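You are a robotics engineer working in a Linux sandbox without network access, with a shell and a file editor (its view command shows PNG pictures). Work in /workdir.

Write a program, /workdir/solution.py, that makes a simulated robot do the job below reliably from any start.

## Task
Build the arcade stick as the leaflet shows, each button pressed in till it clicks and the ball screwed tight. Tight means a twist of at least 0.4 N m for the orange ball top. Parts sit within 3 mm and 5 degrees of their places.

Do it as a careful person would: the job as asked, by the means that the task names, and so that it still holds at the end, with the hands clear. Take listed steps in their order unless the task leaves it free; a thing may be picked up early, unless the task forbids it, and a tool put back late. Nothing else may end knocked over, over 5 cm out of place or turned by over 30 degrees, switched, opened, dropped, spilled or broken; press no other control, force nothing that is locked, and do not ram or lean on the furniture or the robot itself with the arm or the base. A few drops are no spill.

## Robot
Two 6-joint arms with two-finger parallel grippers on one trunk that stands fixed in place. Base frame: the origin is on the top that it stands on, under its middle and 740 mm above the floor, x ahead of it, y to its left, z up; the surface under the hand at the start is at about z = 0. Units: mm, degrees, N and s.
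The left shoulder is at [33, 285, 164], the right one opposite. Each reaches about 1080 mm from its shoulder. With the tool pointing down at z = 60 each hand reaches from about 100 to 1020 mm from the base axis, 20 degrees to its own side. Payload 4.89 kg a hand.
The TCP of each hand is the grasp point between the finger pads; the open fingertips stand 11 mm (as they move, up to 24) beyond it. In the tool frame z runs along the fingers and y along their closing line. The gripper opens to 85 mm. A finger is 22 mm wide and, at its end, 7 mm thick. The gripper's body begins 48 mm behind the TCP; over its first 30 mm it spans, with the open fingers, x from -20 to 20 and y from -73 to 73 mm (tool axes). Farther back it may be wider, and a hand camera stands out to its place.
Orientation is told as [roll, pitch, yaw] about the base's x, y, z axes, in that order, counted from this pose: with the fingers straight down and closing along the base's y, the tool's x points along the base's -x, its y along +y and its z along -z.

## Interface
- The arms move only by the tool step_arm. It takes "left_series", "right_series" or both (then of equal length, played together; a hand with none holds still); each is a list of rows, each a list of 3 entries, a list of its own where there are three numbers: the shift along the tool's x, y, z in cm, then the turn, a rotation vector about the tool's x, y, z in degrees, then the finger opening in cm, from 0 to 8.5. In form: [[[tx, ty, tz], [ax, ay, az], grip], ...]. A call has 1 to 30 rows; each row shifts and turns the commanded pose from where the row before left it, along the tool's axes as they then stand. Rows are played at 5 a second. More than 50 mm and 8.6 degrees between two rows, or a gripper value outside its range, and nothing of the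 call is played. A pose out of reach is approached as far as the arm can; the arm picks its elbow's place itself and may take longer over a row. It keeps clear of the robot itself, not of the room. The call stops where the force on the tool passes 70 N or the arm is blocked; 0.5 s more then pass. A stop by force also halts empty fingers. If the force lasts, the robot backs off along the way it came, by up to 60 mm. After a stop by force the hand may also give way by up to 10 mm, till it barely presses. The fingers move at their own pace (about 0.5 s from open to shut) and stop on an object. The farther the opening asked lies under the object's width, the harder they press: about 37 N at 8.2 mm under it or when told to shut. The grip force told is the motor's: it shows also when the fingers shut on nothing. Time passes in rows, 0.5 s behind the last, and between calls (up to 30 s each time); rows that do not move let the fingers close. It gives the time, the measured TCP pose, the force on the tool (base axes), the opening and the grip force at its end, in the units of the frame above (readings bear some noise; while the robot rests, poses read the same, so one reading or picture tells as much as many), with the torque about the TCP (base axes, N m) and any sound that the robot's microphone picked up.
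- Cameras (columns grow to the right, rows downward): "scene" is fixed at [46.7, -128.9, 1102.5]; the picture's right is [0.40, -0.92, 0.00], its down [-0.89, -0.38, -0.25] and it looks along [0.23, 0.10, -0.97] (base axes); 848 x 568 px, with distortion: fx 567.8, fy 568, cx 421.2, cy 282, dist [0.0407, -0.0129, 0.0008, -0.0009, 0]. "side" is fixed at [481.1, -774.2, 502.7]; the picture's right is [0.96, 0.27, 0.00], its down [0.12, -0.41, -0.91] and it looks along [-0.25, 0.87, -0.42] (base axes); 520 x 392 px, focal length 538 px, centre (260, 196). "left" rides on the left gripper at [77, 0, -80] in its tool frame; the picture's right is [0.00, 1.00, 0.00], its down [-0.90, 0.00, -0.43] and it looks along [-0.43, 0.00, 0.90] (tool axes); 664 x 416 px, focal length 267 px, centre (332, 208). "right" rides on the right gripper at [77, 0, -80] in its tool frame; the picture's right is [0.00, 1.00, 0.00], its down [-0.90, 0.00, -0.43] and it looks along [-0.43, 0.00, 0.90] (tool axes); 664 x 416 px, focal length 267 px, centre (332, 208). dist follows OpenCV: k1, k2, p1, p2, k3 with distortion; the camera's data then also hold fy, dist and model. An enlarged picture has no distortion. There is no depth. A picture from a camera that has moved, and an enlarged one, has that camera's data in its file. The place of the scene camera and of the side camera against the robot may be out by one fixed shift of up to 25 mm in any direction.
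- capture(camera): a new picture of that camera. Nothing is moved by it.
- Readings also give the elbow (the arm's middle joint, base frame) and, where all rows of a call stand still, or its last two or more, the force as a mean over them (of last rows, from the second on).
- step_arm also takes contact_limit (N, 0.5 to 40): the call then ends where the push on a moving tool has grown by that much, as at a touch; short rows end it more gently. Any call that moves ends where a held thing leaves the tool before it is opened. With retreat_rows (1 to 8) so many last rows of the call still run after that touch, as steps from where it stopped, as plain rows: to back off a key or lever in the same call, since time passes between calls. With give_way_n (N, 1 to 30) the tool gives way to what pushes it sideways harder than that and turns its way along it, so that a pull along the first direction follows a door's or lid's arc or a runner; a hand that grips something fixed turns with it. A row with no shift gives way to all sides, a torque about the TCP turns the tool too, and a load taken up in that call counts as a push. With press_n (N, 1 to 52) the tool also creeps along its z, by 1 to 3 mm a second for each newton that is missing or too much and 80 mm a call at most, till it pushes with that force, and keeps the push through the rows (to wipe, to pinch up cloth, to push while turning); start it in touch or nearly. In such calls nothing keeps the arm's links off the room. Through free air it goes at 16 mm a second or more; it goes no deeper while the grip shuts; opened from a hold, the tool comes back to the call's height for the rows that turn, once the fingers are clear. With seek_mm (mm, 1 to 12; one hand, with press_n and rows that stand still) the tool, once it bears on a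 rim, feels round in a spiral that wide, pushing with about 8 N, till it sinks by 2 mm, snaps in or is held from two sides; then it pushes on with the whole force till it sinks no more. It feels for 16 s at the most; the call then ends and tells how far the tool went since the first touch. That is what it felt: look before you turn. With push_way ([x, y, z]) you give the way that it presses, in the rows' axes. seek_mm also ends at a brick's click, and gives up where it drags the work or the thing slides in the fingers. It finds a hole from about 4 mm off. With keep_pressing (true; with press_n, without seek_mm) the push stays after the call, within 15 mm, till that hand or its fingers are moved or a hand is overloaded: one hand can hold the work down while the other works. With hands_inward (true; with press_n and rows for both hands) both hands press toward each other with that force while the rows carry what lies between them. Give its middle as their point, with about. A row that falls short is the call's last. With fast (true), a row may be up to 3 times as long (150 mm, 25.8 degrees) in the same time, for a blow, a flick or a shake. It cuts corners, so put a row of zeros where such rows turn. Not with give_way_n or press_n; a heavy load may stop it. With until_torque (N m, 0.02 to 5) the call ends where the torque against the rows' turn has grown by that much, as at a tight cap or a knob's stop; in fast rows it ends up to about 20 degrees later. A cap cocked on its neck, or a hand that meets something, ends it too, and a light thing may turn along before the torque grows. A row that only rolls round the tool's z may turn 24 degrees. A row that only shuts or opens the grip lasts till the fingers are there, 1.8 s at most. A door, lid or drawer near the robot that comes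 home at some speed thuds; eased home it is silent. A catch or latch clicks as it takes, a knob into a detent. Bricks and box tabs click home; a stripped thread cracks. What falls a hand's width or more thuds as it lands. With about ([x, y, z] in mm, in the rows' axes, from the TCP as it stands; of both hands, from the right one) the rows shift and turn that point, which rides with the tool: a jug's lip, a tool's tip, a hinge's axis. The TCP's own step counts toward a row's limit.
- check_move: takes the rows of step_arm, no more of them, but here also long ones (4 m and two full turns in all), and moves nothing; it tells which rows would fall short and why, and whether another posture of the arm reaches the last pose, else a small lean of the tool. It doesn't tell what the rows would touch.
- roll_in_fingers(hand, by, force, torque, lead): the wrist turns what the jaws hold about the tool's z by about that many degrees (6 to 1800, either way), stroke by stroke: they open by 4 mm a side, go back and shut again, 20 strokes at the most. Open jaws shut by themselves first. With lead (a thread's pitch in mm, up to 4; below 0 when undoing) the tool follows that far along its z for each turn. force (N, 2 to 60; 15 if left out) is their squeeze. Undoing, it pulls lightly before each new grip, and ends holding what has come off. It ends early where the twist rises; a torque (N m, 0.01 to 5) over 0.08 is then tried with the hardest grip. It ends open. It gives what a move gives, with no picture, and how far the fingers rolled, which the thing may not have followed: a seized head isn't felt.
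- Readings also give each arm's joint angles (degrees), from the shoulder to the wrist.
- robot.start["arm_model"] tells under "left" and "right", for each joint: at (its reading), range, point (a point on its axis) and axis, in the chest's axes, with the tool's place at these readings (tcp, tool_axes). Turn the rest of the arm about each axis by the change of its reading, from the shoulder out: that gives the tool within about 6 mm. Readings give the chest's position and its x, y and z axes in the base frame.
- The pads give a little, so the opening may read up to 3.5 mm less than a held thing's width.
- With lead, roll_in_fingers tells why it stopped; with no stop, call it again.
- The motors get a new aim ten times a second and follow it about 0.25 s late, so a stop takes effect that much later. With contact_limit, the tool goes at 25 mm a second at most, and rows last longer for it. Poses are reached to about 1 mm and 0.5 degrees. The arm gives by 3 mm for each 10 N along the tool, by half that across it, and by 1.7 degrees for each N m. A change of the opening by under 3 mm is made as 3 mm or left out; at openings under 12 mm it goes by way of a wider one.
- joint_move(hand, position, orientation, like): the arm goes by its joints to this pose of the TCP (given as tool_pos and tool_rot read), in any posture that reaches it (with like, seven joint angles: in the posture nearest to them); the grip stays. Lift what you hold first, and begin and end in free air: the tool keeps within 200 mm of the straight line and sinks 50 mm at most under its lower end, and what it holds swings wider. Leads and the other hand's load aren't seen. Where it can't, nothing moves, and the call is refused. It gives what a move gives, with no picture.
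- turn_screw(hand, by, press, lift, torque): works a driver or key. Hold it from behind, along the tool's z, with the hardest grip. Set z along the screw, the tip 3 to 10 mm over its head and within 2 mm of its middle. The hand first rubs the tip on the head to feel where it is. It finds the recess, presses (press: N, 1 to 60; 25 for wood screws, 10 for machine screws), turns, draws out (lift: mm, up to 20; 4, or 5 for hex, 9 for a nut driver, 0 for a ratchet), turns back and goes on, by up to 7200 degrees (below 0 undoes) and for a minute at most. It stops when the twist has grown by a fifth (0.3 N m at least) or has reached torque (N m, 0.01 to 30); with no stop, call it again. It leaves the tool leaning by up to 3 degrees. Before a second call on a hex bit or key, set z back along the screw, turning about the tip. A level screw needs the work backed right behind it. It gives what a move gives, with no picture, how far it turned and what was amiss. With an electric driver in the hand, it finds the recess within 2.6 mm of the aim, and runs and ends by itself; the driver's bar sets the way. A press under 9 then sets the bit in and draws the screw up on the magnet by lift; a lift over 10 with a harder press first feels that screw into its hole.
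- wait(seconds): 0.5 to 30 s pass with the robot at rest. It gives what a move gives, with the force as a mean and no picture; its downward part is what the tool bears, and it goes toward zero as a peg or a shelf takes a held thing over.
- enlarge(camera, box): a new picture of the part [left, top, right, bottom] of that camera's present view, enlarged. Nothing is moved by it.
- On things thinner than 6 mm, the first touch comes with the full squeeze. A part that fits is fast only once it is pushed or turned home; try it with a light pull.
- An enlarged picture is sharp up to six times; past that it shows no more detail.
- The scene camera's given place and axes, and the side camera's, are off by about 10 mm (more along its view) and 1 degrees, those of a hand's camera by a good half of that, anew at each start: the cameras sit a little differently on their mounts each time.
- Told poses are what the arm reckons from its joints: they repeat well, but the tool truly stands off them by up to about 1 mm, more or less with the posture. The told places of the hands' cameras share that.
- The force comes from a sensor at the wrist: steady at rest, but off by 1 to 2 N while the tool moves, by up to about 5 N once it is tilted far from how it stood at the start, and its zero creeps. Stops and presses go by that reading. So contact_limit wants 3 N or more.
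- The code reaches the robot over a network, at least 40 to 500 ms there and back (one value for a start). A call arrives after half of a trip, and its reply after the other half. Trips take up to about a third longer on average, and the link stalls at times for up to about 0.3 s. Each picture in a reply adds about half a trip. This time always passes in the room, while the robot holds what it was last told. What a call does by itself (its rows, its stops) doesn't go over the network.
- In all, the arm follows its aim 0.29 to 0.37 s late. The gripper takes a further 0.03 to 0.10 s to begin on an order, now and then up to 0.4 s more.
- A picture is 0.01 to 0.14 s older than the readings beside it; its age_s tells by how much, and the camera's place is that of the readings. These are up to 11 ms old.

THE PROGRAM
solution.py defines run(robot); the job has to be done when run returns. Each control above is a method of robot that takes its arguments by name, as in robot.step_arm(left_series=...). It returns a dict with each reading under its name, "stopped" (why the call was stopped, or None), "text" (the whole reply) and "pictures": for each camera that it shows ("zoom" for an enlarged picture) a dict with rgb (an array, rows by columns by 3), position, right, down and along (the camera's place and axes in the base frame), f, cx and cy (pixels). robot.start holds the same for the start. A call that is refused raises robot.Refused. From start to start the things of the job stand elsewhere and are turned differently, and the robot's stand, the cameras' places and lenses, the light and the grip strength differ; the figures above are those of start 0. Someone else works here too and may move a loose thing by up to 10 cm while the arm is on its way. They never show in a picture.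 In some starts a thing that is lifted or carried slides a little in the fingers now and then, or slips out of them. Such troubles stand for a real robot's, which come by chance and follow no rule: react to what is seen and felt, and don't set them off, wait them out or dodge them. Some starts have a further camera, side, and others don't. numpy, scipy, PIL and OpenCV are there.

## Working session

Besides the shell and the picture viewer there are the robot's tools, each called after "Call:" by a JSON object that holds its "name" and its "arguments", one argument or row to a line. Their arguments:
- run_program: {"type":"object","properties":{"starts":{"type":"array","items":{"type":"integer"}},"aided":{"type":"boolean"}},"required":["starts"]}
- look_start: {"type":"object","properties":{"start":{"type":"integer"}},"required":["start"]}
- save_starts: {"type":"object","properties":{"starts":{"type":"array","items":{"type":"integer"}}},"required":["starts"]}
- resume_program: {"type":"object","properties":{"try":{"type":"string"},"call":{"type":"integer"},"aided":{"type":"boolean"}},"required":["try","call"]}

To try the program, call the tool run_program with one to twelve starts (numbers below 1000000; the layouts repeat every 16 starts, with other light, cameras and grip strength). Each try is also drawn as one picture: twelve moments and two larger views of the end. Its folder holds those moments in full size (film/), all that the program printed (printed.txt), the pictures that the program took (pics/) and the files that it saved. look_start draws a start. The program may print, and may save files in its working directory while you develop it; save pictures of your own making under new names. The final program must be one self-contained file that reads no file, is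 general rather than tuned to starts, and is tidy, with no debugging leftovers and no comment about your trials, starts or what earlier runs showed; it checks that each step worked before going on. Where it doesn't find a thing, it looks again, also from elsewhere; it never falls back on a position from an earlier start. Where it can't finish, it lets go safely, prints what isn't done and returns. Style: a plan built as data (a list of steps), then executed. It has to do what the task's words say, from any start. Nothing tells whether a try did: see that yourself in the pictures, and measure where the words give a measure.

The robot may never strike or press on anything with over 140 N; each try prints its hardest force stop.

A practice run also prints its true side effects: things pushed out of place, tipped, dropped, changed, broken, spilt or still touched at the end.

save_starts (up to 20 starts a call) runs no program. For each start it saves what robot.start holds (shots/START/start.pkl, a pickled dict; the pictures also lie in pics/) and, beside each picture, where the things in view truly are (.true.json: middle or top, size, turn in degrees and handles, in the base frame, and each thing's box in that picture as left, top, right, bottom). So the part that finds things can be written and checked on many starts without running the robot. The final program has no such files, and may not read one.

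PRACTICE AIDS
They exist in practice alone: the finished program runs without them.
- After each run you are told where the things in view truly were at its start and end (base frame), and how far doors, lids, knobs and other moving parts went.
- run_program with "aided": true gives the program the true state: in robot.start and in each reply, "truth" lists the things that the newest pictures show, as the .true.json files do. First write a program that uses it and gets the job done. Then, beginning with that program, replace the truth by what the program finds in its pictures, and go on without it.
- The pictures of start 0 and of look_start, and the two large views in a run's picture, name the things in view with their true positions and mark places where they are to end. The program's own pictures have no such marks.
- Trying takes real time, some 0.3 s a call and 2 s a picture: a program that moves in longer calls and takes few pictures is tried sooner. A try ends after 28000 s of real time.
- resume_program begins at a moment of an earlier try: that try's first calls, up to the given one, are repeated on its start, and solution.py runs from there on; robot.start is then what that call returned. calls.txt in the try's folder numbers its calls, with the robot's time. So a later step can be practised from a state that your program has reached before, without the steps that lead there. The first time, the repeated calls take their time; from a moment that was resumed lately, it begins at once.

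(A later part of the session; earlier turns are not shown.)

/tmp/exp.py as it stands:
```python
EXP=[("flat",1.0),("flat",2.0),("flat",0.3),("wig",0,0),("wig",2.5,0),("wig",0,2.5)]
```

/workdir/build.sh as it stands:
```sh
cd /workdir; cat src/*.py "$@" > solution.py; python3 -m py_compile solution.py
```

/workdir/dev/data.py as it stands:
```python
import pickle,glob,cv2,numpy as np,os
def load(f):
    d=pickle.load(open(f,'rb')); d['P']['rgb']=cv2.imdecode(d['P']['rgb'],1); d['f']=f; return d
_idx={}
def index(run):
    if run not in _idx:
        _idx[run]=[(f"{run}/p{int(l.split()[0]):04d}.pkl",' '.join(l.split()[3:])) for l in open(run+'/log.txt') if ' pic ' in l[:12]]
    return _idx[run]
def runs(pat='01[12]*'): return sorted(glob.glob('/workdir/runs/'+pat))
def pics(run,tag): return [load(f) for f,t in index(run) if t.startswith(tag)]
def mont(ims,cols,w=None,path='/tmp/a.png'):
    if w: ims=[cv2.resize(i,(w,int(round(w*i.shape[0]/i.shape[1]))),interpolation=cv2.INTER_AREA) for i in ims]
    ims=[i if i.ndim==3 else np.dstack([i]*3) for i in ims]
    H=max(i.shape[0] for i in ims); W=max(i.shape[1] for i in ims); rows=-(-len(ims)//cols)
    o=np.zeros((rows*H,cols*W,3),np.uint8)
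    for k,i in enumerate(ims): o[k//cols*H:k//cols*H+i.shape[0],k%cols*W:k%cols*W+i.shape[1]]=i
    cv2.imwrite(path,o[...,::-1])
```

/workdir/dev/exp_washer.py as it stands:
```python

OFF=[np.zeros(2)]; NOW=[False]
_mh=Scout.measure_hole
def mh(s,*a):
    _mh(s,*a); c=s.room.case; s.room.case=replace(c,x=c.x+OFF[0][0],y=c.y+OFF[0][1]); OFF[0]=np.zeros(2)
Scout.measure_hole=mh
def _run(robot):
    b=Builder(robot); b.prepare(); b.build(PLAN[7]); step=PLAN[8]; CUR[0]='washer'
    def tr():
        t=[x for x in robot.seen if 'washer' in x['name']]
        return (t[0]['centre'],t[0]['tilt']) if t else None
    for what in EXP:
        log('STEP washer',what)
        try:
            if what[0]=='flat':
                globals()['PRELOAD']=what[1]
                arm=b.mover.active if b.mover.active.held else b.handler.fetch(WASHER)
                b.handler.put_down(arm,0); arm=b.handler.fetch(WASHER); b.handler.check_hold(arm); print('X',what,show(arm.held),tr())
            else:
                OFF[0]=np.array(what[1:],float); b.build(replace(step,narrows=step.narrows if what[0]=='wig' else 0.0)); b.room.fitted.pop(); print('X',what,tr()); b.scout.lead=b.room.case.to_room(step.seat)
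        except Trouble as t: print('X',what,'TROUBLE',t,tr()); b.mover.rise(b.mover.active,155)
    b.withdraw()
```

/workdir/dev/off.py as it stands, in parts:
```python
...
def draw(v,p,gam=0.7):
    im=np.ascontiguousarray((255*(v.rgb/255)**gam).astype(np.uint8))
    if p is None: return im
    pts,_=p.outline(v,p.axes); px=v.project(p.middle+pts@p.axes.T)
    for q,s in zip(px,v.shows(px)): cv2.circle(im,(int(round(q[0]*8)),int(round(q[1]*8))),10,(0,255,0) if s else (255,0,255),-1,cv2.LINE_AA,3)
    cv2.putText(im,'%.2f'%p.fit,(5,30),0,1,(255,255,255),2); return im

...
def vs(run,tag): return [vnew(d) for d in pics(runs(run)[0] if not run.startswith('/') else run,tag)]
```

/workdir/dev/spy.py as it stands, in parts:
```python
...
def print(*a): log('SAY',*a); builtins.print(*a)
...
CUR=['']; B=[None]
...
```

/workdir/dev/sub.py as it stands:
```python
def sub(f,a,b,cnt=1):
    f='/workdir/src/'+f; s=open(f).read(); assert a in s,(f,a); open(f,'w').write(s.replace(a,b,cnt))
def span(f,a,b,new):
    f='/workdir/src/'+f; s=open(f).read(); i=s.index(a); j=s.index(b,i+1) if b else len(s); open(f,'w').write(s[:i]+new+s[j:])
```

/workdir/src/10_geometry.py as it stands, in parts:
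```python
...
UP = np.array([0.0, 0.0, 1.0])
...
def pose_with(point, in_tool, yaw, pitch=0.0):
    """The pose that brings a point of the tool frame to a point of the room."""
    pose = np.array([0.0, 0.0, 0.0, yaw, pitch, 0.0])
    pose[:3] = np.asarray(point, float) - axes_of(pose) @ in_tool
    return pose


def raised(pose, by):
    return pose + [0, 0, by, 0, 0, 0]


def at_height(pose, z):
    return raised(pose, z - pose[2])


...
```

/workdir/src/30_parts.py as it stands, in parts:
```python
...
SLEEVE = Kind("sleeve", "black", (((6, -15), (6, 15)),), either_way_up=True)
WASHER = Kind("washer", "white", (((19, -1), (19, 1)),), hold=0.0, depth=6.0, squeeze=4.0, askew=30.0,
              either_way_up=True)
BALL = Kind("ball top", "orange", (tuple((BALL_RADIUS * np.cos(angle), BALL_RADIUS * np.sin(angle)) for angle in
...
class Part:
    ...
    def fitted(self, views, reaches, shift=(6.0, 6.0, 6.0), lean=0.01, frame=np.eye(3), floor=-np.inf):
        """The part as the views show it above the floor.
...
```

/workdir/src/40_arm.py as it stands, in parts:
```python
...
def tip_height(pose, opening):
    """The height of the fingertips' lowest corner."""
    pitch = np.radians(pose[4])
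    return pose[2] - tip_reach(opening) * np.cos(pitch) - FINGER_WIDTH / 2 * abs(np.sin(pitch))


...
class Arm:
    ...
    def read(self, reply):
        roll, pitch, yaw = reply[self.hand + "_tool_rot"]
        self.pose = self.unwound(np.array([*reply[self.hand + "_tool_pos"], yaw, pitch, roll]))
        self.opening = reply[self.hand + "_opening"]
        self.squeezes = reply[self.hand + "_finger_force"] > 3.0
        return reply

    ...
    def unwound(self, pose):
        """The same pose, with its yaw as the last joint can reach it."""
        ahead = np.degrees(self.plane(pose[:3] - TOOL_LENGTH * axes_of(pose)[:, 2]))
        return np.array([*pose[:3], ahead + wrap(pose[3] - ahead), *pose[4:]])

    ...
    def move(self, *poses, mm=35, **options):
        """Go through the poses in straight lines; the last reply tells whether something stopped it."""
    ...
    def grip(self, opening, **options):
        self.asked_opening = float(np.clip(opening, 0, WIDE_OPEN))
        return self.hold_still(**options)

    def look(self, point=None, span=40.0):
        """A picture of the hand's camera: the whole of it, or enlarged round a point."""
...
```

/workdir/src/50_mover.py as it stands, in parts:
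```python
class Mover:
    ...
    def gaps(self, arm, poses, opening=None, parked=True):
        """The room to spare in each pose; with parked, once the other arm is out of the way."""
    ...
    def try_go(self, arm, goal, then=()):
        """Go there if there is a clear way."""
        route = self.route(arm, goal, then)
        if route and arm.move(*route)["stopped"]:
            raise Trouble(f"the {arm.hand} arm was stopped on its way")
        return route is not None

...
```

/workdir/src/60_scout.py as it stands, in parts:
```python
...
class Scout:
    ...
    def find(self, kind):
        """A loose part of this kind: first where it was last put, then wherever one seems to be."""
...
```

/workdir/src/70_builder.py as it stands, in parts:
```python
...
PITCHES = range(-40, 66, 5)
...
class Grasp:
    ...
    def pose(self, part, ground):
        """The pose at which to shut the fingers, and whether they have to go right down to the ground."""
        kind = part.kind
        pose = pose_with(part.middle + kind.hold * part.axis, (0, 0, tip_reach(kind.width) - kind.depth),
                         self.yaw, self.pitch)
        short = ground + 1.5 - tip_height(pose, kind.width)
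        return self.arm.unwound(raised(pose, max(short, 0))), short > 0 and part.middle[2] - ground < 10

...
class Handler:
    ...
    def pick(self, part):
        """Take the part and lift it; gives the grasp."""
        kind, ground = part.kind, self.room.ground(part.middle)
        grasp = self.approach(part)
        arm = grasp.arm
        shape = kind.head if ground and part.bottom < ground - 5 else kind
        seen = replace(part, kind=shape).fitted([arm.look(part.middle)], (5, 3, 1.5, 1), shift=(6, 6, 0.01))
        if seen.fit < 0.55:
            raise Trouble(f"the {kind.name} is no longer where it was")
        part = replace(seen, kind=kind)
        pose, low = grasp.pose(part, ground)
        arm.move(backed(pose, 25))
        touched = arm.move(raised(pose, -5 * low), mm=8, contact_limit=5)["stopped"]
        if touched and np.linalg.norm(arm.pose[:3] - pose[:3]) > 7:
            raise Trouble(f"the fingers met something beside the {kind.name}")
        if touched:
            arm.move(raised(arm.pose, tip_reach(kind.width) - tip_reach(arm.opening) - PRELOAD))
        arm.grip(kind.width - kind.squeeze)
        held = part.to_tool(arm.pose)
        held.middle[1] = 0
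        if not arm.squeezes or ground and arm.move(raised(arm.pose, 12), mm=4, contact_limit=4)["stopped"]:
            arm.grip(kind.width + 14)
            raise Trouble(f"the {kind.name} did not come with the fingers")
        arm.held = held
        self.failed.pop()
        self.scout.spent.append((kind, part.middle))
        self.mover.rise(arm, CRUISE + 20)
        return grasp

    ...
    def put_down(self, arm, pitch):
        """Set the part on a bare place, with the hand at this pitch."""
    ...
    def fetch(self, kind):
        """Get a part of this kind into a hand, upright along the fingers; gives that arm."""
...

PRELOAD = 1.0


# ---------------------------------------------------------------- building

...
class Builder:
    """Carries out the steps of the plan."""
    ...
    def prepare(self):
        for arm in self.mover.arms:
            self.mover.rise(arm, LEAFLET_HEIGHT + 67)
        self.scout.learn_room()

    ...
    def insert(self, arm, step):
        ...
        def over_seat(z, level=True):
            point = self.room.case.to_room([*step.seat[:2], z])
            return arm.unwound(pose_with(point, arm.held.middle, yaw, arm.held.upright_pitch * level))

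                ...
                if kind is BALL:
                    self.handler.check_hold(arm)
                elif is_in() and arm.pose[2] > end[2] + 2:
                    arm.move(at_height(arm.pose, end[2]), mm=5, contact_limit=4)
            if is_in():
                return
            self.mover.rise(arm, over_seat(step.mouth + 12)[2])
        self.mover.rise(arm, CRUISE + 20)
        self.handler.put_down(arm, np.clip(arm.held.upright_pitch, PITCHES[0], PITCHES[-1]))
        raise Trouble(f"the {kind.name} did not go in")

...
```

```bash
cd /workdir && cat > dev/exp_flat.py <<'EOF'

def _run(robot):
    b=Builder(robot); b.prepare(); CUR[0]='washer'
    def tr():
        t=[x for x in robot.seen if 'washer' in x['name']]
        return (t[0]['centre'],t[0]['tilt']) if t else None
    arm=b.handler.fetch(WASHER); b.handler.put_down(arm,0)
    part=b.scout.find(WASHER)
    for pre,back,to,pitch,opt in EXP:
        arm.grip(pre); pose=arm.unwound(pose_with(part.middle,(0,0,22),0,pitch)); arm.move(at_height(pose,max(arm.pose[2],60))); arm.move(raised(pose,35))
        part=part.fitted([arm.look(part.middle)],(8,5,3,1.5,1),shift=(8,8,.01)); pose=arm.unwound(pose_with(part.middle,(0,0,22),0,pitch))
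        arm.move(raised(pose,12)); arm.move(raised(pose,-6),mm=4,contact_limit=4); z0=arm.pose[2]
        if back: arm.move(raised(arm.pose,back))
        z1=arm.pose[2]; t0=robot.last['time_s']; r=arm.grip(to,**opt); z2=arm.pose[2]; sq=arm.squeezes; op=arm.opening
        arm.move(raised(arm.pose,25),mm=10); arm.look()
        print('X',pre,back,to,pitch,opt,'z',z0,z1,z2,'dt %.1f'%(r['time_s']-t0),'Fz',r['right_wrist_force'][2],op,sq,'lifted',arm.opening,tr())
        if arm.squeezes and arm.opening>30: arm.move(at_height(arm.pose,z2+1.5),mm=8,contact_limit=4)
        arm.grip(52); arm.move(at_height(arm.pose,60))
EOF
echo 'EXP=[(43,0,34,0,{}),(43,0.8,34,0,{}),(43,1.4,34,0,{}),(46,0,34,0,dict(press_n=3)),(46,0,34,0,dict(press_n=10)),(43,0.5,0,0,{}),(43,0.5,30,0,{}),(43,0.5,34,20,{})]' > /tmp/exp.py; ./build.sh dev/spy.py dev/exp_flat.py /tmp/exp.py
```

```text
(no output)
```

Call:
{"name": "run_program", "arguments": {
  "starts": [12],
  "aided": true
}}

```text
start 12: the program ran to its end; ended at 195 s after 161 calls; force stops 0; side effects: none; picture: runs/020_start12/film.png
truly, at the start (base frame, mm): lever sleeve middle [429.0, 183.0, 15.0], turned 86.0 degrees; dust washer middle [325.0, 316.0, 23.0], turned -94.0 degrees; small white button middle [161.0, 260.0, 15.0], turned 24.0 degrees; orange ball top middle [295.0, 437.0, 17.0], turned 65.0 degrees; red arcade button middle [7.0, -103.0, 15.0], turned -6.0 degrees; red arcade button middle [297.0, -193.0, 15.0], turned 77.0 degrees; yellow arcade button middle [248.0, -111.0, 15.0], turned 143.0 degrees; yellow arcade button middle [445.0, -15.0, 15.0], turned -22.0 degrees; blue arcade button middle [116.0, -184.0, 15.0], turned -154.0 degrees; blue arcade button middle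 [427.0, 123.0, 15.0], turned 27.0 degrees; arcade stick leaflet middle [595.0, 5.0, 133.0], turned -88.0 degrees; brass nut middle [375.0, -290.0, 6.0], turned -90.0 degrees; brass nut middle [375.0, -345.0, 6.0], turned -90.0 degrees; key switch middle [292.0, -265.0, 13.0], turned -90.0 degrees; key switch middle [292.0, -305.0, 13.0], turned -90.0 degrees; keypad leaflet middle [604.0, -510.0, 133.0], turned -90.0 degrees
truly, at the end (base frame, mm): lever sleeve middle [429.0, 183.0, 15.0], turned 86.0 degrees; dust washer middle [481.0, 326.0, 1.0], turned -74.0 degrees; small white button middle [161.0, 260.0, 15.0], turned 24.0 degrees; orange ball top middle [295.0, 437.0, 17.0], turned 65.0 degrees; red arcade button middle [7.0, -103.0, 15.0], turned -6.0 degrees; red arcade button middle [297.0, -193.0, 15.0], turned 77.0 degrees; yellow arcade button middle [248.0, -111.0, 15.0], turned 143.0 degrees; yellow arcade button middle [445.0, -15.0, 15.0], turned -22.0 degrees; blue arcade button middle [116.0, -184.0, 15.0], turned -154.0 degrees; blue arcade button middle [427.0, 123.0, 15.0], turned 27.0 degrees; peg board middle [325.0, 316.0, 13.0], turned -94.0 degrees; arcade stick case middle [300.0, 85.0, 46.0], turned -90.0 degrees; arcade stick leaflet middle [611.0, 10.0, 133.0], turned -91.0 degrees
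X 43 0 34 0 {} z 22.5 22.5 25.0 dt 1.3 Fz 6.3 34.4 False lifted 34.4 ([481.0, 331.0, 1.0], 0)
X 43 0.8 34 0 {} z 22.5 23.1 24.9 dt 5.8 Fz 4.3 34.4 False lifted 34.4 ([481.0, 331.0, 1.0], 0)
X 43 1.4 34 0 {} z 22.5 23.3 25.1 dt 1.2 Fz 3.5 34.4 False lifted 34.4 ([481.0, 331.0, 1.0], 0)
X 46 0 34 0 {'press_n': 3} z 21.9 21.9 25.6 dt 2.1 Fz 4.5 30.0 False lifted 34.0 ([481.0, 333.0, 1.0], 0)
X 46 0 34 0 {'press_n': 10} z 22.1 22.1 24.9 dt 1.4 Fz 9.0 34.4 False lifted 34.0 ([481.0, 333.0, 1.0], 0)
X 43 0.5 0 0 {} z 22.3 22.3 26.2 dt 1.3 Fz 6.3 0.0 True lifted 0.0 ([482.0, 326.0, 1.0], 0)
X 43 0.5 30 0 {} z 22.6 22.6 25.9 dt 1.2 Fz 6.1 29.6 False lifted 29.6 ([482.0, 326.0, 1.0], 0)
X 43 0.5 34 20 {} z 25.0 25.0 25.8 dt 1.2 Fz 1.3 33.6 False lifted 33.6 ([481.0, 326.0, 1.0], 0)
```

```bash
cd /workdir && sed -i 's/pose=arm.unwound(pose_with(part.middle,(0,0,22),0,pitch))/pose=arm.unwound(pose_with(part.middle,(0,0,22),0,0)); pose[5]=pitch/g' dev/exp_flat.py; echo 'EXP=[(40.5,0,37,0,{}),(40.5,0.7,37.3,0,{}),(40,-1,36.5,0,{}),(41,-3,36.5,0,{}),(41,-6,36,0,{}),(41,0,37,0,dict(press_n=5)),(41,0,36,0,dict(press_n=25)),(41,-1,36.5,3,{}),(41,1.5,37,0,{})]' > /tmp/exp.py; ./build.sh dev/spy.py dev/exp_flat.py /tmp/exp.py
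```

```text
(no output)
```

Call:
{"name": "run_program", "arguments": {
  "starts": [12],
  "aided": true
}}

```text
start 12: the program ran to its end; ended at 206 s after 173 calls; force stops 0; side effects: none; picture: runs/021_start12/film.png
truly, at the start (base frame, mm): lever sleeve middle [429.0, 183.0, 15.0], turned 86.0 degrees; dust washer middle [325.0, 316.0, 23.0], turned -94.0 degrees; small white button middle [161.0, 260.0, 15.0], turned 24.0 degrees; orange ball top middle [295.0, 437.0, 17.0], turned 65.0 degrees; red arcade button middle [7.0, -103.0, 15.0], turned -6.0 degrees; red arcade button middle [297.0, -193.0, 15.0], turned 77.0 degrees; yellow arcade button middle [248.0, -111.0, 15.0], turned 143.0 degrees; yellow arcade button middle [445.0, -15.0, 15.0], turned -22.0 degrees; blue arcade button middle [116.0, -184.0, 15.0], turned -154.0 degrees; blue arcade button middle [427.0, 123.0, 15.0], turned 27.0 degrees; arcade stick leaflet middle [595.0, 5.0, 133.0], turned -88.0 degrees; brass nut middle [375.0, -290.0, 6.0], turned -90.0 degrees; brass nut middle [375.0, -345.0, 6.0], turned -90.0 degrees; key switch middle [292.0, -265.0, 13.0], turned -90.0 degrees; key switch middle [292.0, -305.0, 13.0], turned -90.0 degrees; keypad leaflet middle [604.0, -510.0, 133.0], turned -90.0 degrees
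truly, at the end (base frame, mm): lever sleeve middle [429.0, 183.0, 15.0], turned 86.0 degrees; dust washer middle [480.0, 345.0, 1.0], turned -92.0 degrees; small white button middle [161.0, 260.0, 15.0], turned 24.0 degrees; orange ball top middle [295.0, 437.0, 17.0], turned 65.0 degrees; red arcade button middle [7.0, -103.0, 15.0], turned -6.0 degrees; red arcade button middle [297.0, -193.0, 15.0], turned 77.0 degrees; yellow arcade button middle [248.0, -111.0, 15.0], turned 143.0 degrees; yellow arcade button middle [445.0, -15.0, 15.0], turned -22.0 degrees; blue arcade button middle [116.0, -184.0, 15.0], turned -154.0 degrees; blue arcade button middle [427.0, 123.0, 15.0], turned 27.0 degrees; peg board middle [325.0, 316.0, 13.0], turned -94.0 degrees; arcade stick case middle [300.0, 85.0, 46.0], turned -90.0 degrees; arcade stick leaflet middle [595.0, 5.0, 133.0], turned -88.0 degrees
X 40.5 0 37 0 {} z 22.9 22.9 24.3 dt 1.6 Fz 4.1 37.2 False lifted 37.2 ([480.0, 343.0, 1.0], 0)
X 40.5 0.7 37.3 0 {} z 22.9 23.7 24.2 dt 1.0 Fz 1.9 37.2 False lifted 37.2 ([480.0, 343.0, 1.0], 0)
X 40 -1 36.5 0 {} z 22.9 22.9 24.5 dt 1.6 Fz 6.4 36.3 False lifted 36.3 ([480.0, 344.0, 1.0], 0)
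X 41 -3 36.5 0 {} z 22.9 22.8 25.2 dt 1.2 Fz 9.9 34.9 False lifted 37.6 ([480.0, 344.0, 1.0], 0)
X 41 -6 36 0 {} z 22.7 22.6 25.3 dt 1.8 Fz 15.6 33.6 True lifted 36.3 ([480.0, 344.0, 1.0], 0)
X 41 0 37 0 {'press_n': 5} z 22.8 22.8 23.6 dt 1.3 Fz 4.4 37.6 False lifted 37.6 ([480.0, 344.0, 1.0], 0)
X 41 0 36 0 {'press_n': 25} z 22.7 22.7 24.4 dt 2.0 Fz 3.4 36.8 False lifted 36.3 ([480.0, 343.0, 1.0], 0)
X 41 -1 36.5 3 {} z 24.2 24.1 24.5 dt 1.2 Fz 3.7 36.3 False lifted 36.3 ([480.0, 345.0, 1.0], 0)
X 41 1.5 37 0 {} z 22.8 23.8 24.1 dt 1.2 Fz 0.3 37.6 False lifted 37.6 ([480.0, 345.0, 1.0], 0)
```

```bash
cd /workdir && cat > dev/exp_flat.py <<'EOF'

def _run(robot):
    b=Builder(robot); b.prepare(); CUR[0]='washer'
    def tr():
        t=[x for x in robot.seen if 'washer' in x['name']]
        return (t[0]['centre'],t[0]['tilt']) if t else None
    arm=b.handler.fetch(WASHER); b.handler.put_down(arm,0)
    part=b.scout.find(WASHER)
    def at(yaw,pitch,back):
        # the pad's lowest corner, drawn in by back, at the washer's middle
        p=arm.unwound(pose_with(part.middle,(-11,0,22-back),yaw,pitch)); return raised(p,-tip_height(p,38))
    for pre,back,to,pitch,opt in EXP:
        arm.grip(pre)
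        for g,yaw in sorted(((b.mover.gaps(arm,[raised(at(y,pitch,back),8),raised(at(y,pitch,back),140)]).min(),y) for y in range(-180,180,15)),reverse=True)[:8]:
            if g>-3 and b.mover.try_go(arm,raised(at(yaw,pitch,back),140),then=[at(yaw,pitch,back)]): break
        else: print('no way',pitch,g); continue
        arm.move(raised(at(yaw,pitch,back),25),contact_limit=5)
        part=part.fitted([arm.look(part.middle)],(8,5,3,1.5,1),shift=(8,8,.01)); pose=at(yaw,pitch,back)
        arm.move(raised(pose,8)); arm.move(raised(pose,-6),mm=4,contact_limit=4); z0=arm.pose[2]-pose[2]
        t0=robot.last['time_s']; r=arm.grip(to,**opt); z2=arm.pose[2]; sq=arm.squeezes; op=arm.opening
        arm.move(raised(arm.pose,25),mm=10); arm.look(); arm.look(part.middle+10*UP,30)
        print('X',pre,back,to,pitch,opt,'yaw',yaw,'z %.1f %.1f'%(z0,z2-pose[2]),'Fz',r['right_wrist_force'][2],op,sq,'lifted',arm.opening,tr())
        if arm.squeezes and arm.opening>30: arm.move(at_height(arm.pose,z2+1.5),mm=8,contact_limit=4)
        arm.grip(52); arm.move(at_height(arm.pose,140))
EOF
echo 'EXP=[(44,2,34,45,{}),(44,3,34,60,{}),(44,4,34,70,{}),(44,0,34,70,{}),(44,7,34,75,{})]' > /tmp/exp.py; ./build.sh dev/spy.py dev/exp_flat.py /tmp/exp.py
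```

```text
(no output)
```

Call:
{"name": "run_program", "arguments": {
  "starts": [12],
  "aided": true
}}

```text
start 12: the program ran to its end; ended at 135 s after 98 calls; force stops 0; side effects: none; picture: runs/022_start12/film.png
truly, at the start (base frame, mm): lever sleeve middle [429.0, 183.0, 15.0], turned 86.0 degrees; dust washer middle [325.0, 316.0, 23.0], turned -94.0 degrees; small white button middle [161.0, 260.0, 15.0], turned 24.0 degrees; orange ball top middle [295.0, 437.0, 17.0], turned 65.0 degrees; red arcade button middle [7.0, -103.0, 15.0], turned -6.0 degrees; red arcade button middle [297.0, -193.0, 15.0], turned 77.0 degrees; yellow arcade button middle [248.0, -111.0, 15.0], turned 143.0 degrees; yellow arcade button middle [445.0, -15.0, 15.0], turned -22.0 degrees; blue arcade button middle [116.0, -184.0, 15.0], turned -154.0 degrees; blue arcade button middle [427.0, 123.0, 15.0], turned 27.0 degrees; arcade stick leaflet middle [595.0, 5.0, 133.0], turned -88.0 degrees; brass nut middle [375.0, -290.0, 6.0], turned -90.0 degrees; brass nut middle [375.0, -345.0, 6.0], turned -90.0 degrees; key switch middle [292.0, -265.0, 13.0], turned -90.0 degrees; key switch middle [292.0, -305.0, 13.0], turned -90.0 degrees; keypad leaflet middle [604.0, -510.0, 133.0], turned -90.0 degrees
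truly, at the end (base frame, mm): lever sleeve middle [429.0, 183.0, 15.0], turned 86.0 degrees; dust washer middle [469.0, 251.0, 1.0], turned -77.0 degrees; small white button middle [161.0, 260.0, 15.0], turned 24.0 degrees; orange ball top middle [295.0, 437.0, 17.0], turned 65.0 degrees; red arcade button middle [7.0, -103.0, 15.0], turned -6.0 degrees; red arcade button middle [297.0, -193.0, 15.0], turned 77.0 degrees; yellow arcade button middle [248.0, -111.0, 15.0], turned 143.0 degrees; yellow arcade button middle [445.0, -15.0, 15.0], turned -22.0 degrees; blue arcade button middle [116.0, -184.0, 15.0], turned -154.0 degrees; blue arcade button middle [427.0, 123.0, 15.0], turned 27.0 degrees; peg board middle [325.0, 316.0, 13.0], turned -94.0 degrees; arcade stick case middle [300.0, 85.0, 46.0], turned -90.0 degrees; arcade stick leaflet middle [595.0, 5.0, 133.0], turned -88.0 degrees
X 44 2 34 45 {} yaw 165 z -0.3 0.7 Fz 6.3 34.4 False lifted 34.4 ([469.0, 251.0, 1.0], 0)
X 44 3 34 60 {} yaw 165 z -0.1 0.7 Fz 7.7 34.4 False lifted 34.4 ([469.0, 251.0, 1.0], 0)
no way 70 -1000.0
no way 70 -1000.0
no way 75 -1000.0
```

```bash
cd /workdir
python3 - <<'EOF'
exec(open('/workdir/dev/off.py').read())
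import json
V=vs('019_start2','inspectZ washer')[:2]+vs('019_start2','inspectW washer')[:1]
print([t for t in V[0].truth if 'peg' in t['name'] or 'washer' in t['name']])
ims=[draw(v,None) for v in V]
for n in (0,2,3):
    import os
    f=f'/workdir/shots/{n}/start.pkl'; s=pickle.load(open(f,'rb'))
    if 'side' in s['pictures']:
        P=s['pictures']['side']; tj=[g for g in glob.glob(f'/workdir/shots/{n}/pics/*side*.true.json')]
        T=json.load(open(tj[0])); T=T if isinstance(T,list) else T.get('things',T)
        b=[t for t in T if 'peg' in t['name']]
        print(n,b)
mont(ims,3,530)
EOF
```

```text
[{'name': 'dust washer', 'centre': [304.0, 214.0, 23.0], 'size': [38.0, 38.0, 2.0], 'yaw': -90.0, 'tilt': 0, 'foot_top_z': [22.0, 24.0]}, {'name': 'peg board', 'centre': [304.0, 214.0, 13.0], 'size': [60.0, 170.0, 26.0], 'yaw': -90.0, 'tilt': 0, 'foot_top_z': [0.0, 26.0]}]
0 []
2 []
3 [{'name': 'peg board', 'centre': [253.0, 250.0, 13.0], 'size': [60.0, 170.0, 26.0], 'yaw': -89.0, 'tilt': 0, 'foot_top_z': [0.0, 26.0], 'box': [181, 166, 260, 184]}]
```

View /tmp/a.png

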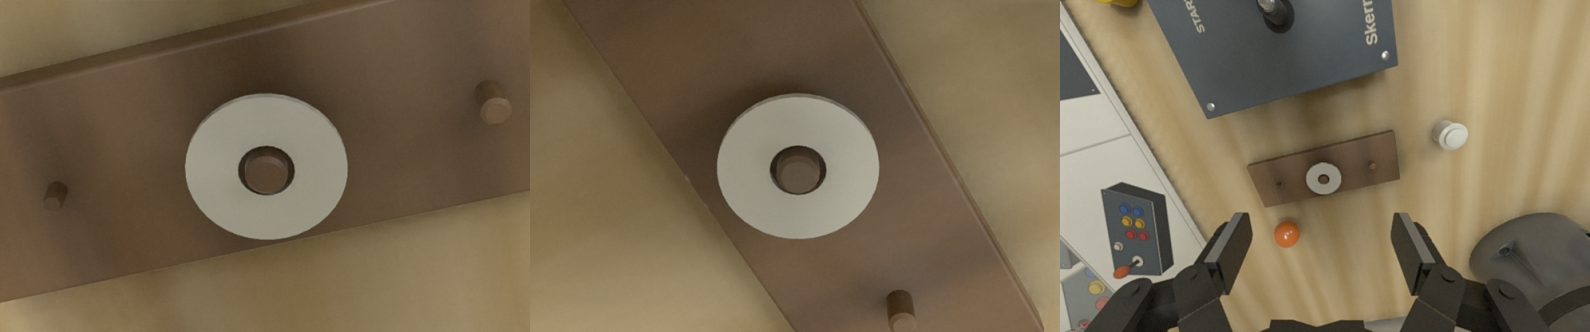

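```bash
cd /workdir && cat > /tmp/e.py <<'EOF'
exec(open('/workdir/dev/sub.py').read())
sub('30_parts.py','''hold=0.0, depth=6.0, squeeze=4.0, askew=30.0,
              either_way_up=True)''','''hold=0.0, squeeze=4.0, askew=90.0, either_way_up=True)''')
sub('70_builder.py','PRELOAD = 1.0\n\n\n','')
sub('70_builder.py',' - PRELOAD))',' + 0.3))')
sub('70_builder.py','''            return arm.unwound(pose_with(point, arm.held.middle, yaw, arm.held.upright_pitch * level))''',
'''            pitch = np.clip(arm.held.upright_pitch, -30, 45) if level else 0.0
            return arm.unwound(pose_with(point, arm.held.middle, yaw, pitch))''')
sub('70_builder.py','''        self.handler.put_down(arm, np.clip(arm.held.upright_pitch, PITCHES[0], PITCHES[-1]))
''','''        if kind is not WASHER:  # lying flat, it could not be taken up again
            self.handler.put_down(arm, np.clip(arm.held.upright_pitch, PITCHES[0], PITCHES[-1]))
''')
EOF
python3 /tmp/e.py; echo 'EXP=[]
_r2=_run
def _run(robot):
    y=robot.start["truth"]; c=[t for t in y if "sleeve" in t["name"]][0]["centre"]
    EXP.append({(429,183):("plain",1.8,0),(429,69):("plain",-1.8,0),(441,184):("plain",0,1.8)}.get((int(c[0]),int(c[1])),("wig",2.6,1)))
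    _r2(robot)' > /tmp/exp.py; ./build.sh dev/spy.py dev/exp_washer.py /tmp/exp.py
```

```text
(no output)
```

Call:
{"name": "run_program", "arguments": {
  "starts": [12,2,3,1],
  "aided": true
}}

```text
start 12: the program ran to its end; ended at 1139 s after 928 calls; force stops 0; side effects: none; picture: runs/023_start12/film.png
truly, at the start (base frame, mm): lever sleeve middle [429.0, 183.0, 15.0], turned 86.0 degrees; dust washer middle [325.0, 316.0, 23.0], turned -94.0 degrees; small white button middle [161.0, 260.0, 15.0], turned 24.0 degrees; orange ball top middle [295.0, 437.0, 17.0], turned 65.0 degrees; red arcade button middle [7.0, -103.0, 15.0], turned -6.0 degrees; red arcade button middle [297.0, -193.0, 15.0], turned 77.0 degrees; yellow arcade button middle [248.0, -111.0, 15.0], turned 143.0 degrees; yellow arcade button middle [445.0, -15.0, 15.0], turned -22.0 degrees; blue arcade button middle [116.0, -184.0, 15.0], turned -154.0 degrees; blue arcade button middle [427.0, 123.0, 15.0], turned 27.0 degrees; arcade stick leaflet middle [595.0, 5.0, 133.0], turned -88.0 degrees; brass nut middle [375.0, -290.0, 6.0], turned -90.0 degrees; brass nut middle [375.0, -345.0, 6.0], turned -90.0 degrees; key switch middle [292.0, -265.0, 13.0], turned -90.0 degrees; key switch middle [292.0, -305.0, 13.0], turned -90.0 degrees; keypad leaflet middle [604.0, -510.0, 133.0], turned -90.0 degrees
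truly, at the end (base frame, mm): lever sleeve middle [292.0, 168.0, 67.0], turned 97.0 degrees; dust washer middle [291.0, 167.0, 53.0], turned 23.0 degrees; small white button middle [161.0, 260.0, 15.0], turned 24.0 degrees; orange ball top middle [295.0, 437.0, 17.0], turned 65.0 degrees; red arcade button middle [7.0, -103.0, 15.0], turned -6.0 degrees; red arcade button middle [297.0, -193.0, 15.0], turned 77.0 degrees; yellow arcade button middle [248.0, -111.0, 15.0], turned 143.0 degrees; yellow arcade button middle [445.0, -15.0, 15.0], turned -22.0 degrees; blue arcade button middle [116.0, -184.0, 15.0], turned -154.0 degrees; blue arcade button middle [427.0, 123.0, 15.0], turned 27.0 degrees; arcade stick case middle [297.0, 86.0, 46.0], turned -89.0 degrees; peg board middle [325.0, 316.0, 13.0], turned -94.0 degrees; arcade stick leaflet middle [595.0, 5.0, 133.0], turned -88.0 degrees
washer: the washer is not home
washer: the washer did not come with the fingers
washer: no washer was found
washer: the washer is no longer where it was
washer: no washer was found
washer: no washer was found
washer: the washer did not come with the fingers
X ('plain', 1.8, 0) ([291.0, 167.0, 53.0], 0)

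start 2: the program ran to its end; ended at 161 s after 115 calls; force stops 0; side effects: none; picture: runs/023_start2/film.png
truly, at the start (base frame, mm): lever sleeve middle [429.0, 69.0, 15.0], turned -94.0 degrees; dust washer middle [304.0, 214.0, 23.0], turned -90.0 degrees; small white button middle [167.0, 201.0, 15.0], turned 2.0 degrees; orange ball top middle [373.0, 285.0, 17.0], turned 143.0 degrees; red arcade button middle [323.0, -272.0, 15.0], turned 40.0 degrees; red arcade button middle [398.0, -248.0, 15.0], turned -109.0 degrees; yellow arcade button middle [146.0, -159.0, 15.0], turned -79.0 degrees; yellow arcade button middle [425.0, 2.0, 15.0], turned -112.0 degrees; blue arcade button middle [101.0, -35.0, 15.0], turned 179.0 degrees; blue arcade button middle [141.0, 47.0, 15.0], turned -142.0 degrees; arcade stick leaflet middle [583.0, 111.0, 133.0], turned -93.0 degrees; keypad leaflet middle [604.0, -610.0, 133.0], turned -90.0 degrees; switch plate middle [413.0, -610.0, 17.0], turned -90.0 degrees; brass nut middle [375.0, -445.0, 6.0], turned -90.0 degrees; arcade stick case middle [300.0, -15.0, 46.0], turned -90.0 degrees; brass nut middle [375.0, -390.0, 6.0], turned -90.0 degrees
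truly, at the end (base frame, mm): lever sleeve middle [296.0, 67.0, 67.0], turned -95.0 degrees; dust washer middle [297.0, 66.0, 53.0], turned -90.0 degrees; small white button middle [167.0, 201.0, 15.0], turned 2.0 degrees; orange ball top middle [373.0, 285.0, 17.0], turned 143.0 degrees; red arcade button middle [323.0, -272.0, 15.0], turned 40.0 degrees; red arcade button middle [398.0, -248.0, 15.0], turned -109.0 degrees; yellow arcade button middle [146.0, -159.0, 15.0], turned -79.0 degrees; yellow arcade button middle [425.0, 2.0, 15.0], turned -112.0 degrees; blue arcade button middle [101.0, -35.0, 15.0], turned 179.0 degrees; blue arcade button middle [141.0, 47.0, 15.0], turned -142.0 degrees; arcade stick case middle [300.0, -15.0, 46.0], turned -90.0 degrees; peg board middle [304.0, 214.0, 13.0], turned -90.0 degrees; arcade stick leaflet middle [583.0, 111.0, 133.0], turned -93.0 degrees
X ('plain', -1.8, 0) ([297.0, 66.0, 53.0], 0)

start 3: the program ran to its end; ended at 131 s after 113 calls; force stops 0; side effects: none; picture: runs/023_start3/film.png
truly, at the start (base frame, mm): lever sleeve middle [441.0, 184.0, 15.0], turned -16.0 degrees; dust washer middle [253.0, 250.0, 23.0], turned -89.0 degrees; small white button middle [332.0, 343.0, 15.0], turned -100.0 degrees; orange ball top middle [433.0, 52.0, 17.0], turned -131.0 degrees; red arcade button middle [164.0, 34.0, 15.0], turned -3.0 degrees; red arcade button middle [420.0, -22.0, 15.0], turned -85.0 degrees; yellow arcade button middle [418.0, -180.0, 15.0], turned 74.0 degrees; yellow arcade button middle [338.0, -290.0, 15.0], turned -94.0 degrees; blue arcade button middle [150.0, -261.0, 15.0], turned 42.0 degrees; blue arcade button middle [166.0, -81.0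, 15.0], turned -35.0 degrees; arcade stick leaflet middle [579.0, 44.0, 133.0], turned -91.0 degrees; arcade stick case middle [300.0, -15.0, 46.0], turned -90.0 degrees; brass nut middle [375.0, -390.0, 6.0], turned -90.0 degrees; peg board middle [253.0, 250.0, 13.0], turned -89.0 degrees; key switch middle [292.0, -365.0, 13.0], turned -90.0 degrees; brass nut middle [375.0, -445.0, 6.0], turned -90.0 degrees
truly, at the end (base frame, mm): lever sleeve middle [296.0, 67.0, 67.0], turned -17.0 degrees; dust washer middle [296.0, 67.0, 53.0], turned -89.0 degrees; small white button middle [332.0, 343.0, 15.0], turned -100.0 degrees; orange ball top middle [433.0, 52.0, 17.0], turned -131.0 degrees; red arcade button middle [164.0, 34.0, 15.0], turned -3.0 degrees; red arcade button middle [420.0, -22.0, 15.0], turned -85.0 degrees; yellow arcade button middle [418.0, -180.0, 15.0], turned 74.0 degrees; yellow arcade button middle [338.0, -290.0, 15.0], turned -94.0 degrees; blue arcade button middle [150.0, -261.0, 15.0], turned 42.0 degrees; blue arcade button middle [166.0, -81.0, 15.0], turned -35.0 degrees; arcade stick case middle [300.0, -15.0, 46.0], turned -90.0 degrees; peg board middle [253.0, 250.0, 13.0], turned -89.0 degrees; arcade stick leaflet middle [579.0, 44.0, 133.0], turned -91.0 degrees
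X ('plain', 0, 1.8) ([296.0, 67.0, 53.0], 0)

start 1: the program ran to its end; ended at 223 s after 144 calls; force stops 0; side effects: none; picture: runs/023_start1/film.png
truly, at the start (base frame, mm): lever sleeve middle [178.0, -98.0, 15.0], turned -130.0 degrees; dust washer middle [321.0, 263.0, 23.0], turned -83.0 degrees; small white button middle [363.0, 175.0, 15.0], turned 71.0 degrees; orange ball top middle [438.0, 77.0, 17.0], turned -98.0 degrees; red arcade button middle [157.0, 67.0, 15.0], turned -2.0 degrees; red arcade button middle [203.0, -190.0, 15.0], turned -99.0 degrees; yellow arcade button middle [391.0, -250.0, 15.0], turned -174.0 degrees; yellow arcade button middle [178.0, -342.0, 15.0], turned -36.0 degrees; blue arcade button middle [61.0, -171.0, 15.0], turned -75.0 degrees; blue arcade button middle [273.0, -212.0, 15.0], turned 29.0 degrees; arcade stick leaflet middle [591.0, -57.0, 133.0], turned -87.0 degrees; brass nut middle [375.0, -390.0, 6.0], turned -90.0 degrees; brass nut middle [375.0, -445.0, 6.0], turned -90.0 degrees; keypad leaflet middle [604.0, -610.0, 133.0], turned -90.0 degrees; key switch middle [292.0, -365.0, 13.0], turned -90.0 degrees; key switch middle [292.0, -405.0, 13.0], turned -90.0 degrees
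truly, at the end (base frame, mm): lever sleeve middle [296.0, 67.0, 67.0], turned -135.0 degrees; dust washer middle [295.0, 67.0, 53.0], turned -113.0 degrees; small white button middle [363.0, 175.0, 15.0], turned 71.0 degrees; orange ball top middle [438.0, 77.0, 17.0], turned -98.0 degrees; red arcade button middle [157.0, 67.0, 15.0], turned -2.0 degrees; red arcade button middle [203.0, -190.0, 15.0], turned -99.0 degrees; yellow arcade button middle [391.0, -250.0, 15.0], turned -174.0 degrees; yellow arcade button middle [178.0, -342.0, 15.0], turned -36.0 degrees; blue arcade button middle [61.0, -171.0, 15.0], turned -75.0 degrees; blue arcade button middle [273.0, -212.0, 15.0], turned 29.0 degrees; arcade stick case middle [300.0, -15.0, 46.0], turned -90.0 degrees; peg board middle [321.0, 263.0, 13.0], turned -83.0 degrees; arcade stick leaflet middle [591.0, -57.0, 133.0], turned -87.0 degrees
washer: the washer did not come with the fingers
X ('wig', 2.6, 1) ([295.0, 67.0, 53.0], 0)
```

```bash
cd /workdir; ls; wc -l src/*.py; cat build.sh st.sh sum.sh lg.sh
```

```text
__pycache__
build.sh
dev
lg.sh
mont.py
pics
pr.sh
runs
shots
show_truth.py
solution.py
src
st.sh
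start0
sum.sh
   26 src/00_head.py
  115 src/10_geometry.py
  179 src/20_view.py
  126 src/25_case.py
  240 src/30_parts.py
  141 src/40_arm.py
   77 src/45_room.py
   71 src/50_mover.py
  182 src/60_scout.py
  353 src/70_builder.py
   26 src/80_plan.py
 1536 total
cd /workdir; cat src/*.py "$@" > solution.py; python3 -m py_compile solution.py
# st.sh RUN STEPNAME [n] : compact call log of one step
awk -v s="STEP $2" 'index($0,"STEP")==1{f=(index($0,s)==1)} f' /workdir/runs/$1/log.txt | grep -vE " pic |fit_case|measure_case|recognise" | grep -E "${4:-^#|SAY|contact|seek|press_n|roll|heard}" | sed -E 's/^# ([a-z_]+) .*-> (None )?/\1 /; s/ t [0-9.]+//; s/ Tz [-0-9.]+//; s/the (right|left) tool went since the first touch/went/; s/stopped in row . \((right|left) hand\)//; s/; the commanded.*//; s/contact_limit/cl/; s/, /,/g' | cut -c1-190 | head -${3:-40}
# short summary of traced runs
for d in /workdir/runs/$1*; do echo "== $(basename $d) snaps $(grep -c snap $d/log.txt) seeks $(grep -c seek_mm $d/log.txt) calls $(grep '^  ' $d/log.txt | tail -1 | awk '{print $1}')"; grep -E "^(SAY|Trace|[A-Za-z]*Error)" $d/log.txt | cut -c1-170; done
# lg.sh RUN [grep-pattern] : traced results only
grep -E "${2:-^(#|SAY|STEP|Trace|  File|[A-Za-z]*Error)}" /workdir/runs/$1/log.txt | grep -vE "fit_case|measure_case|recognise" | sed -E 's/^# ([a-z_]+) .*-> (None )?/\1 /' | cut -c1-${3:-150}
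```

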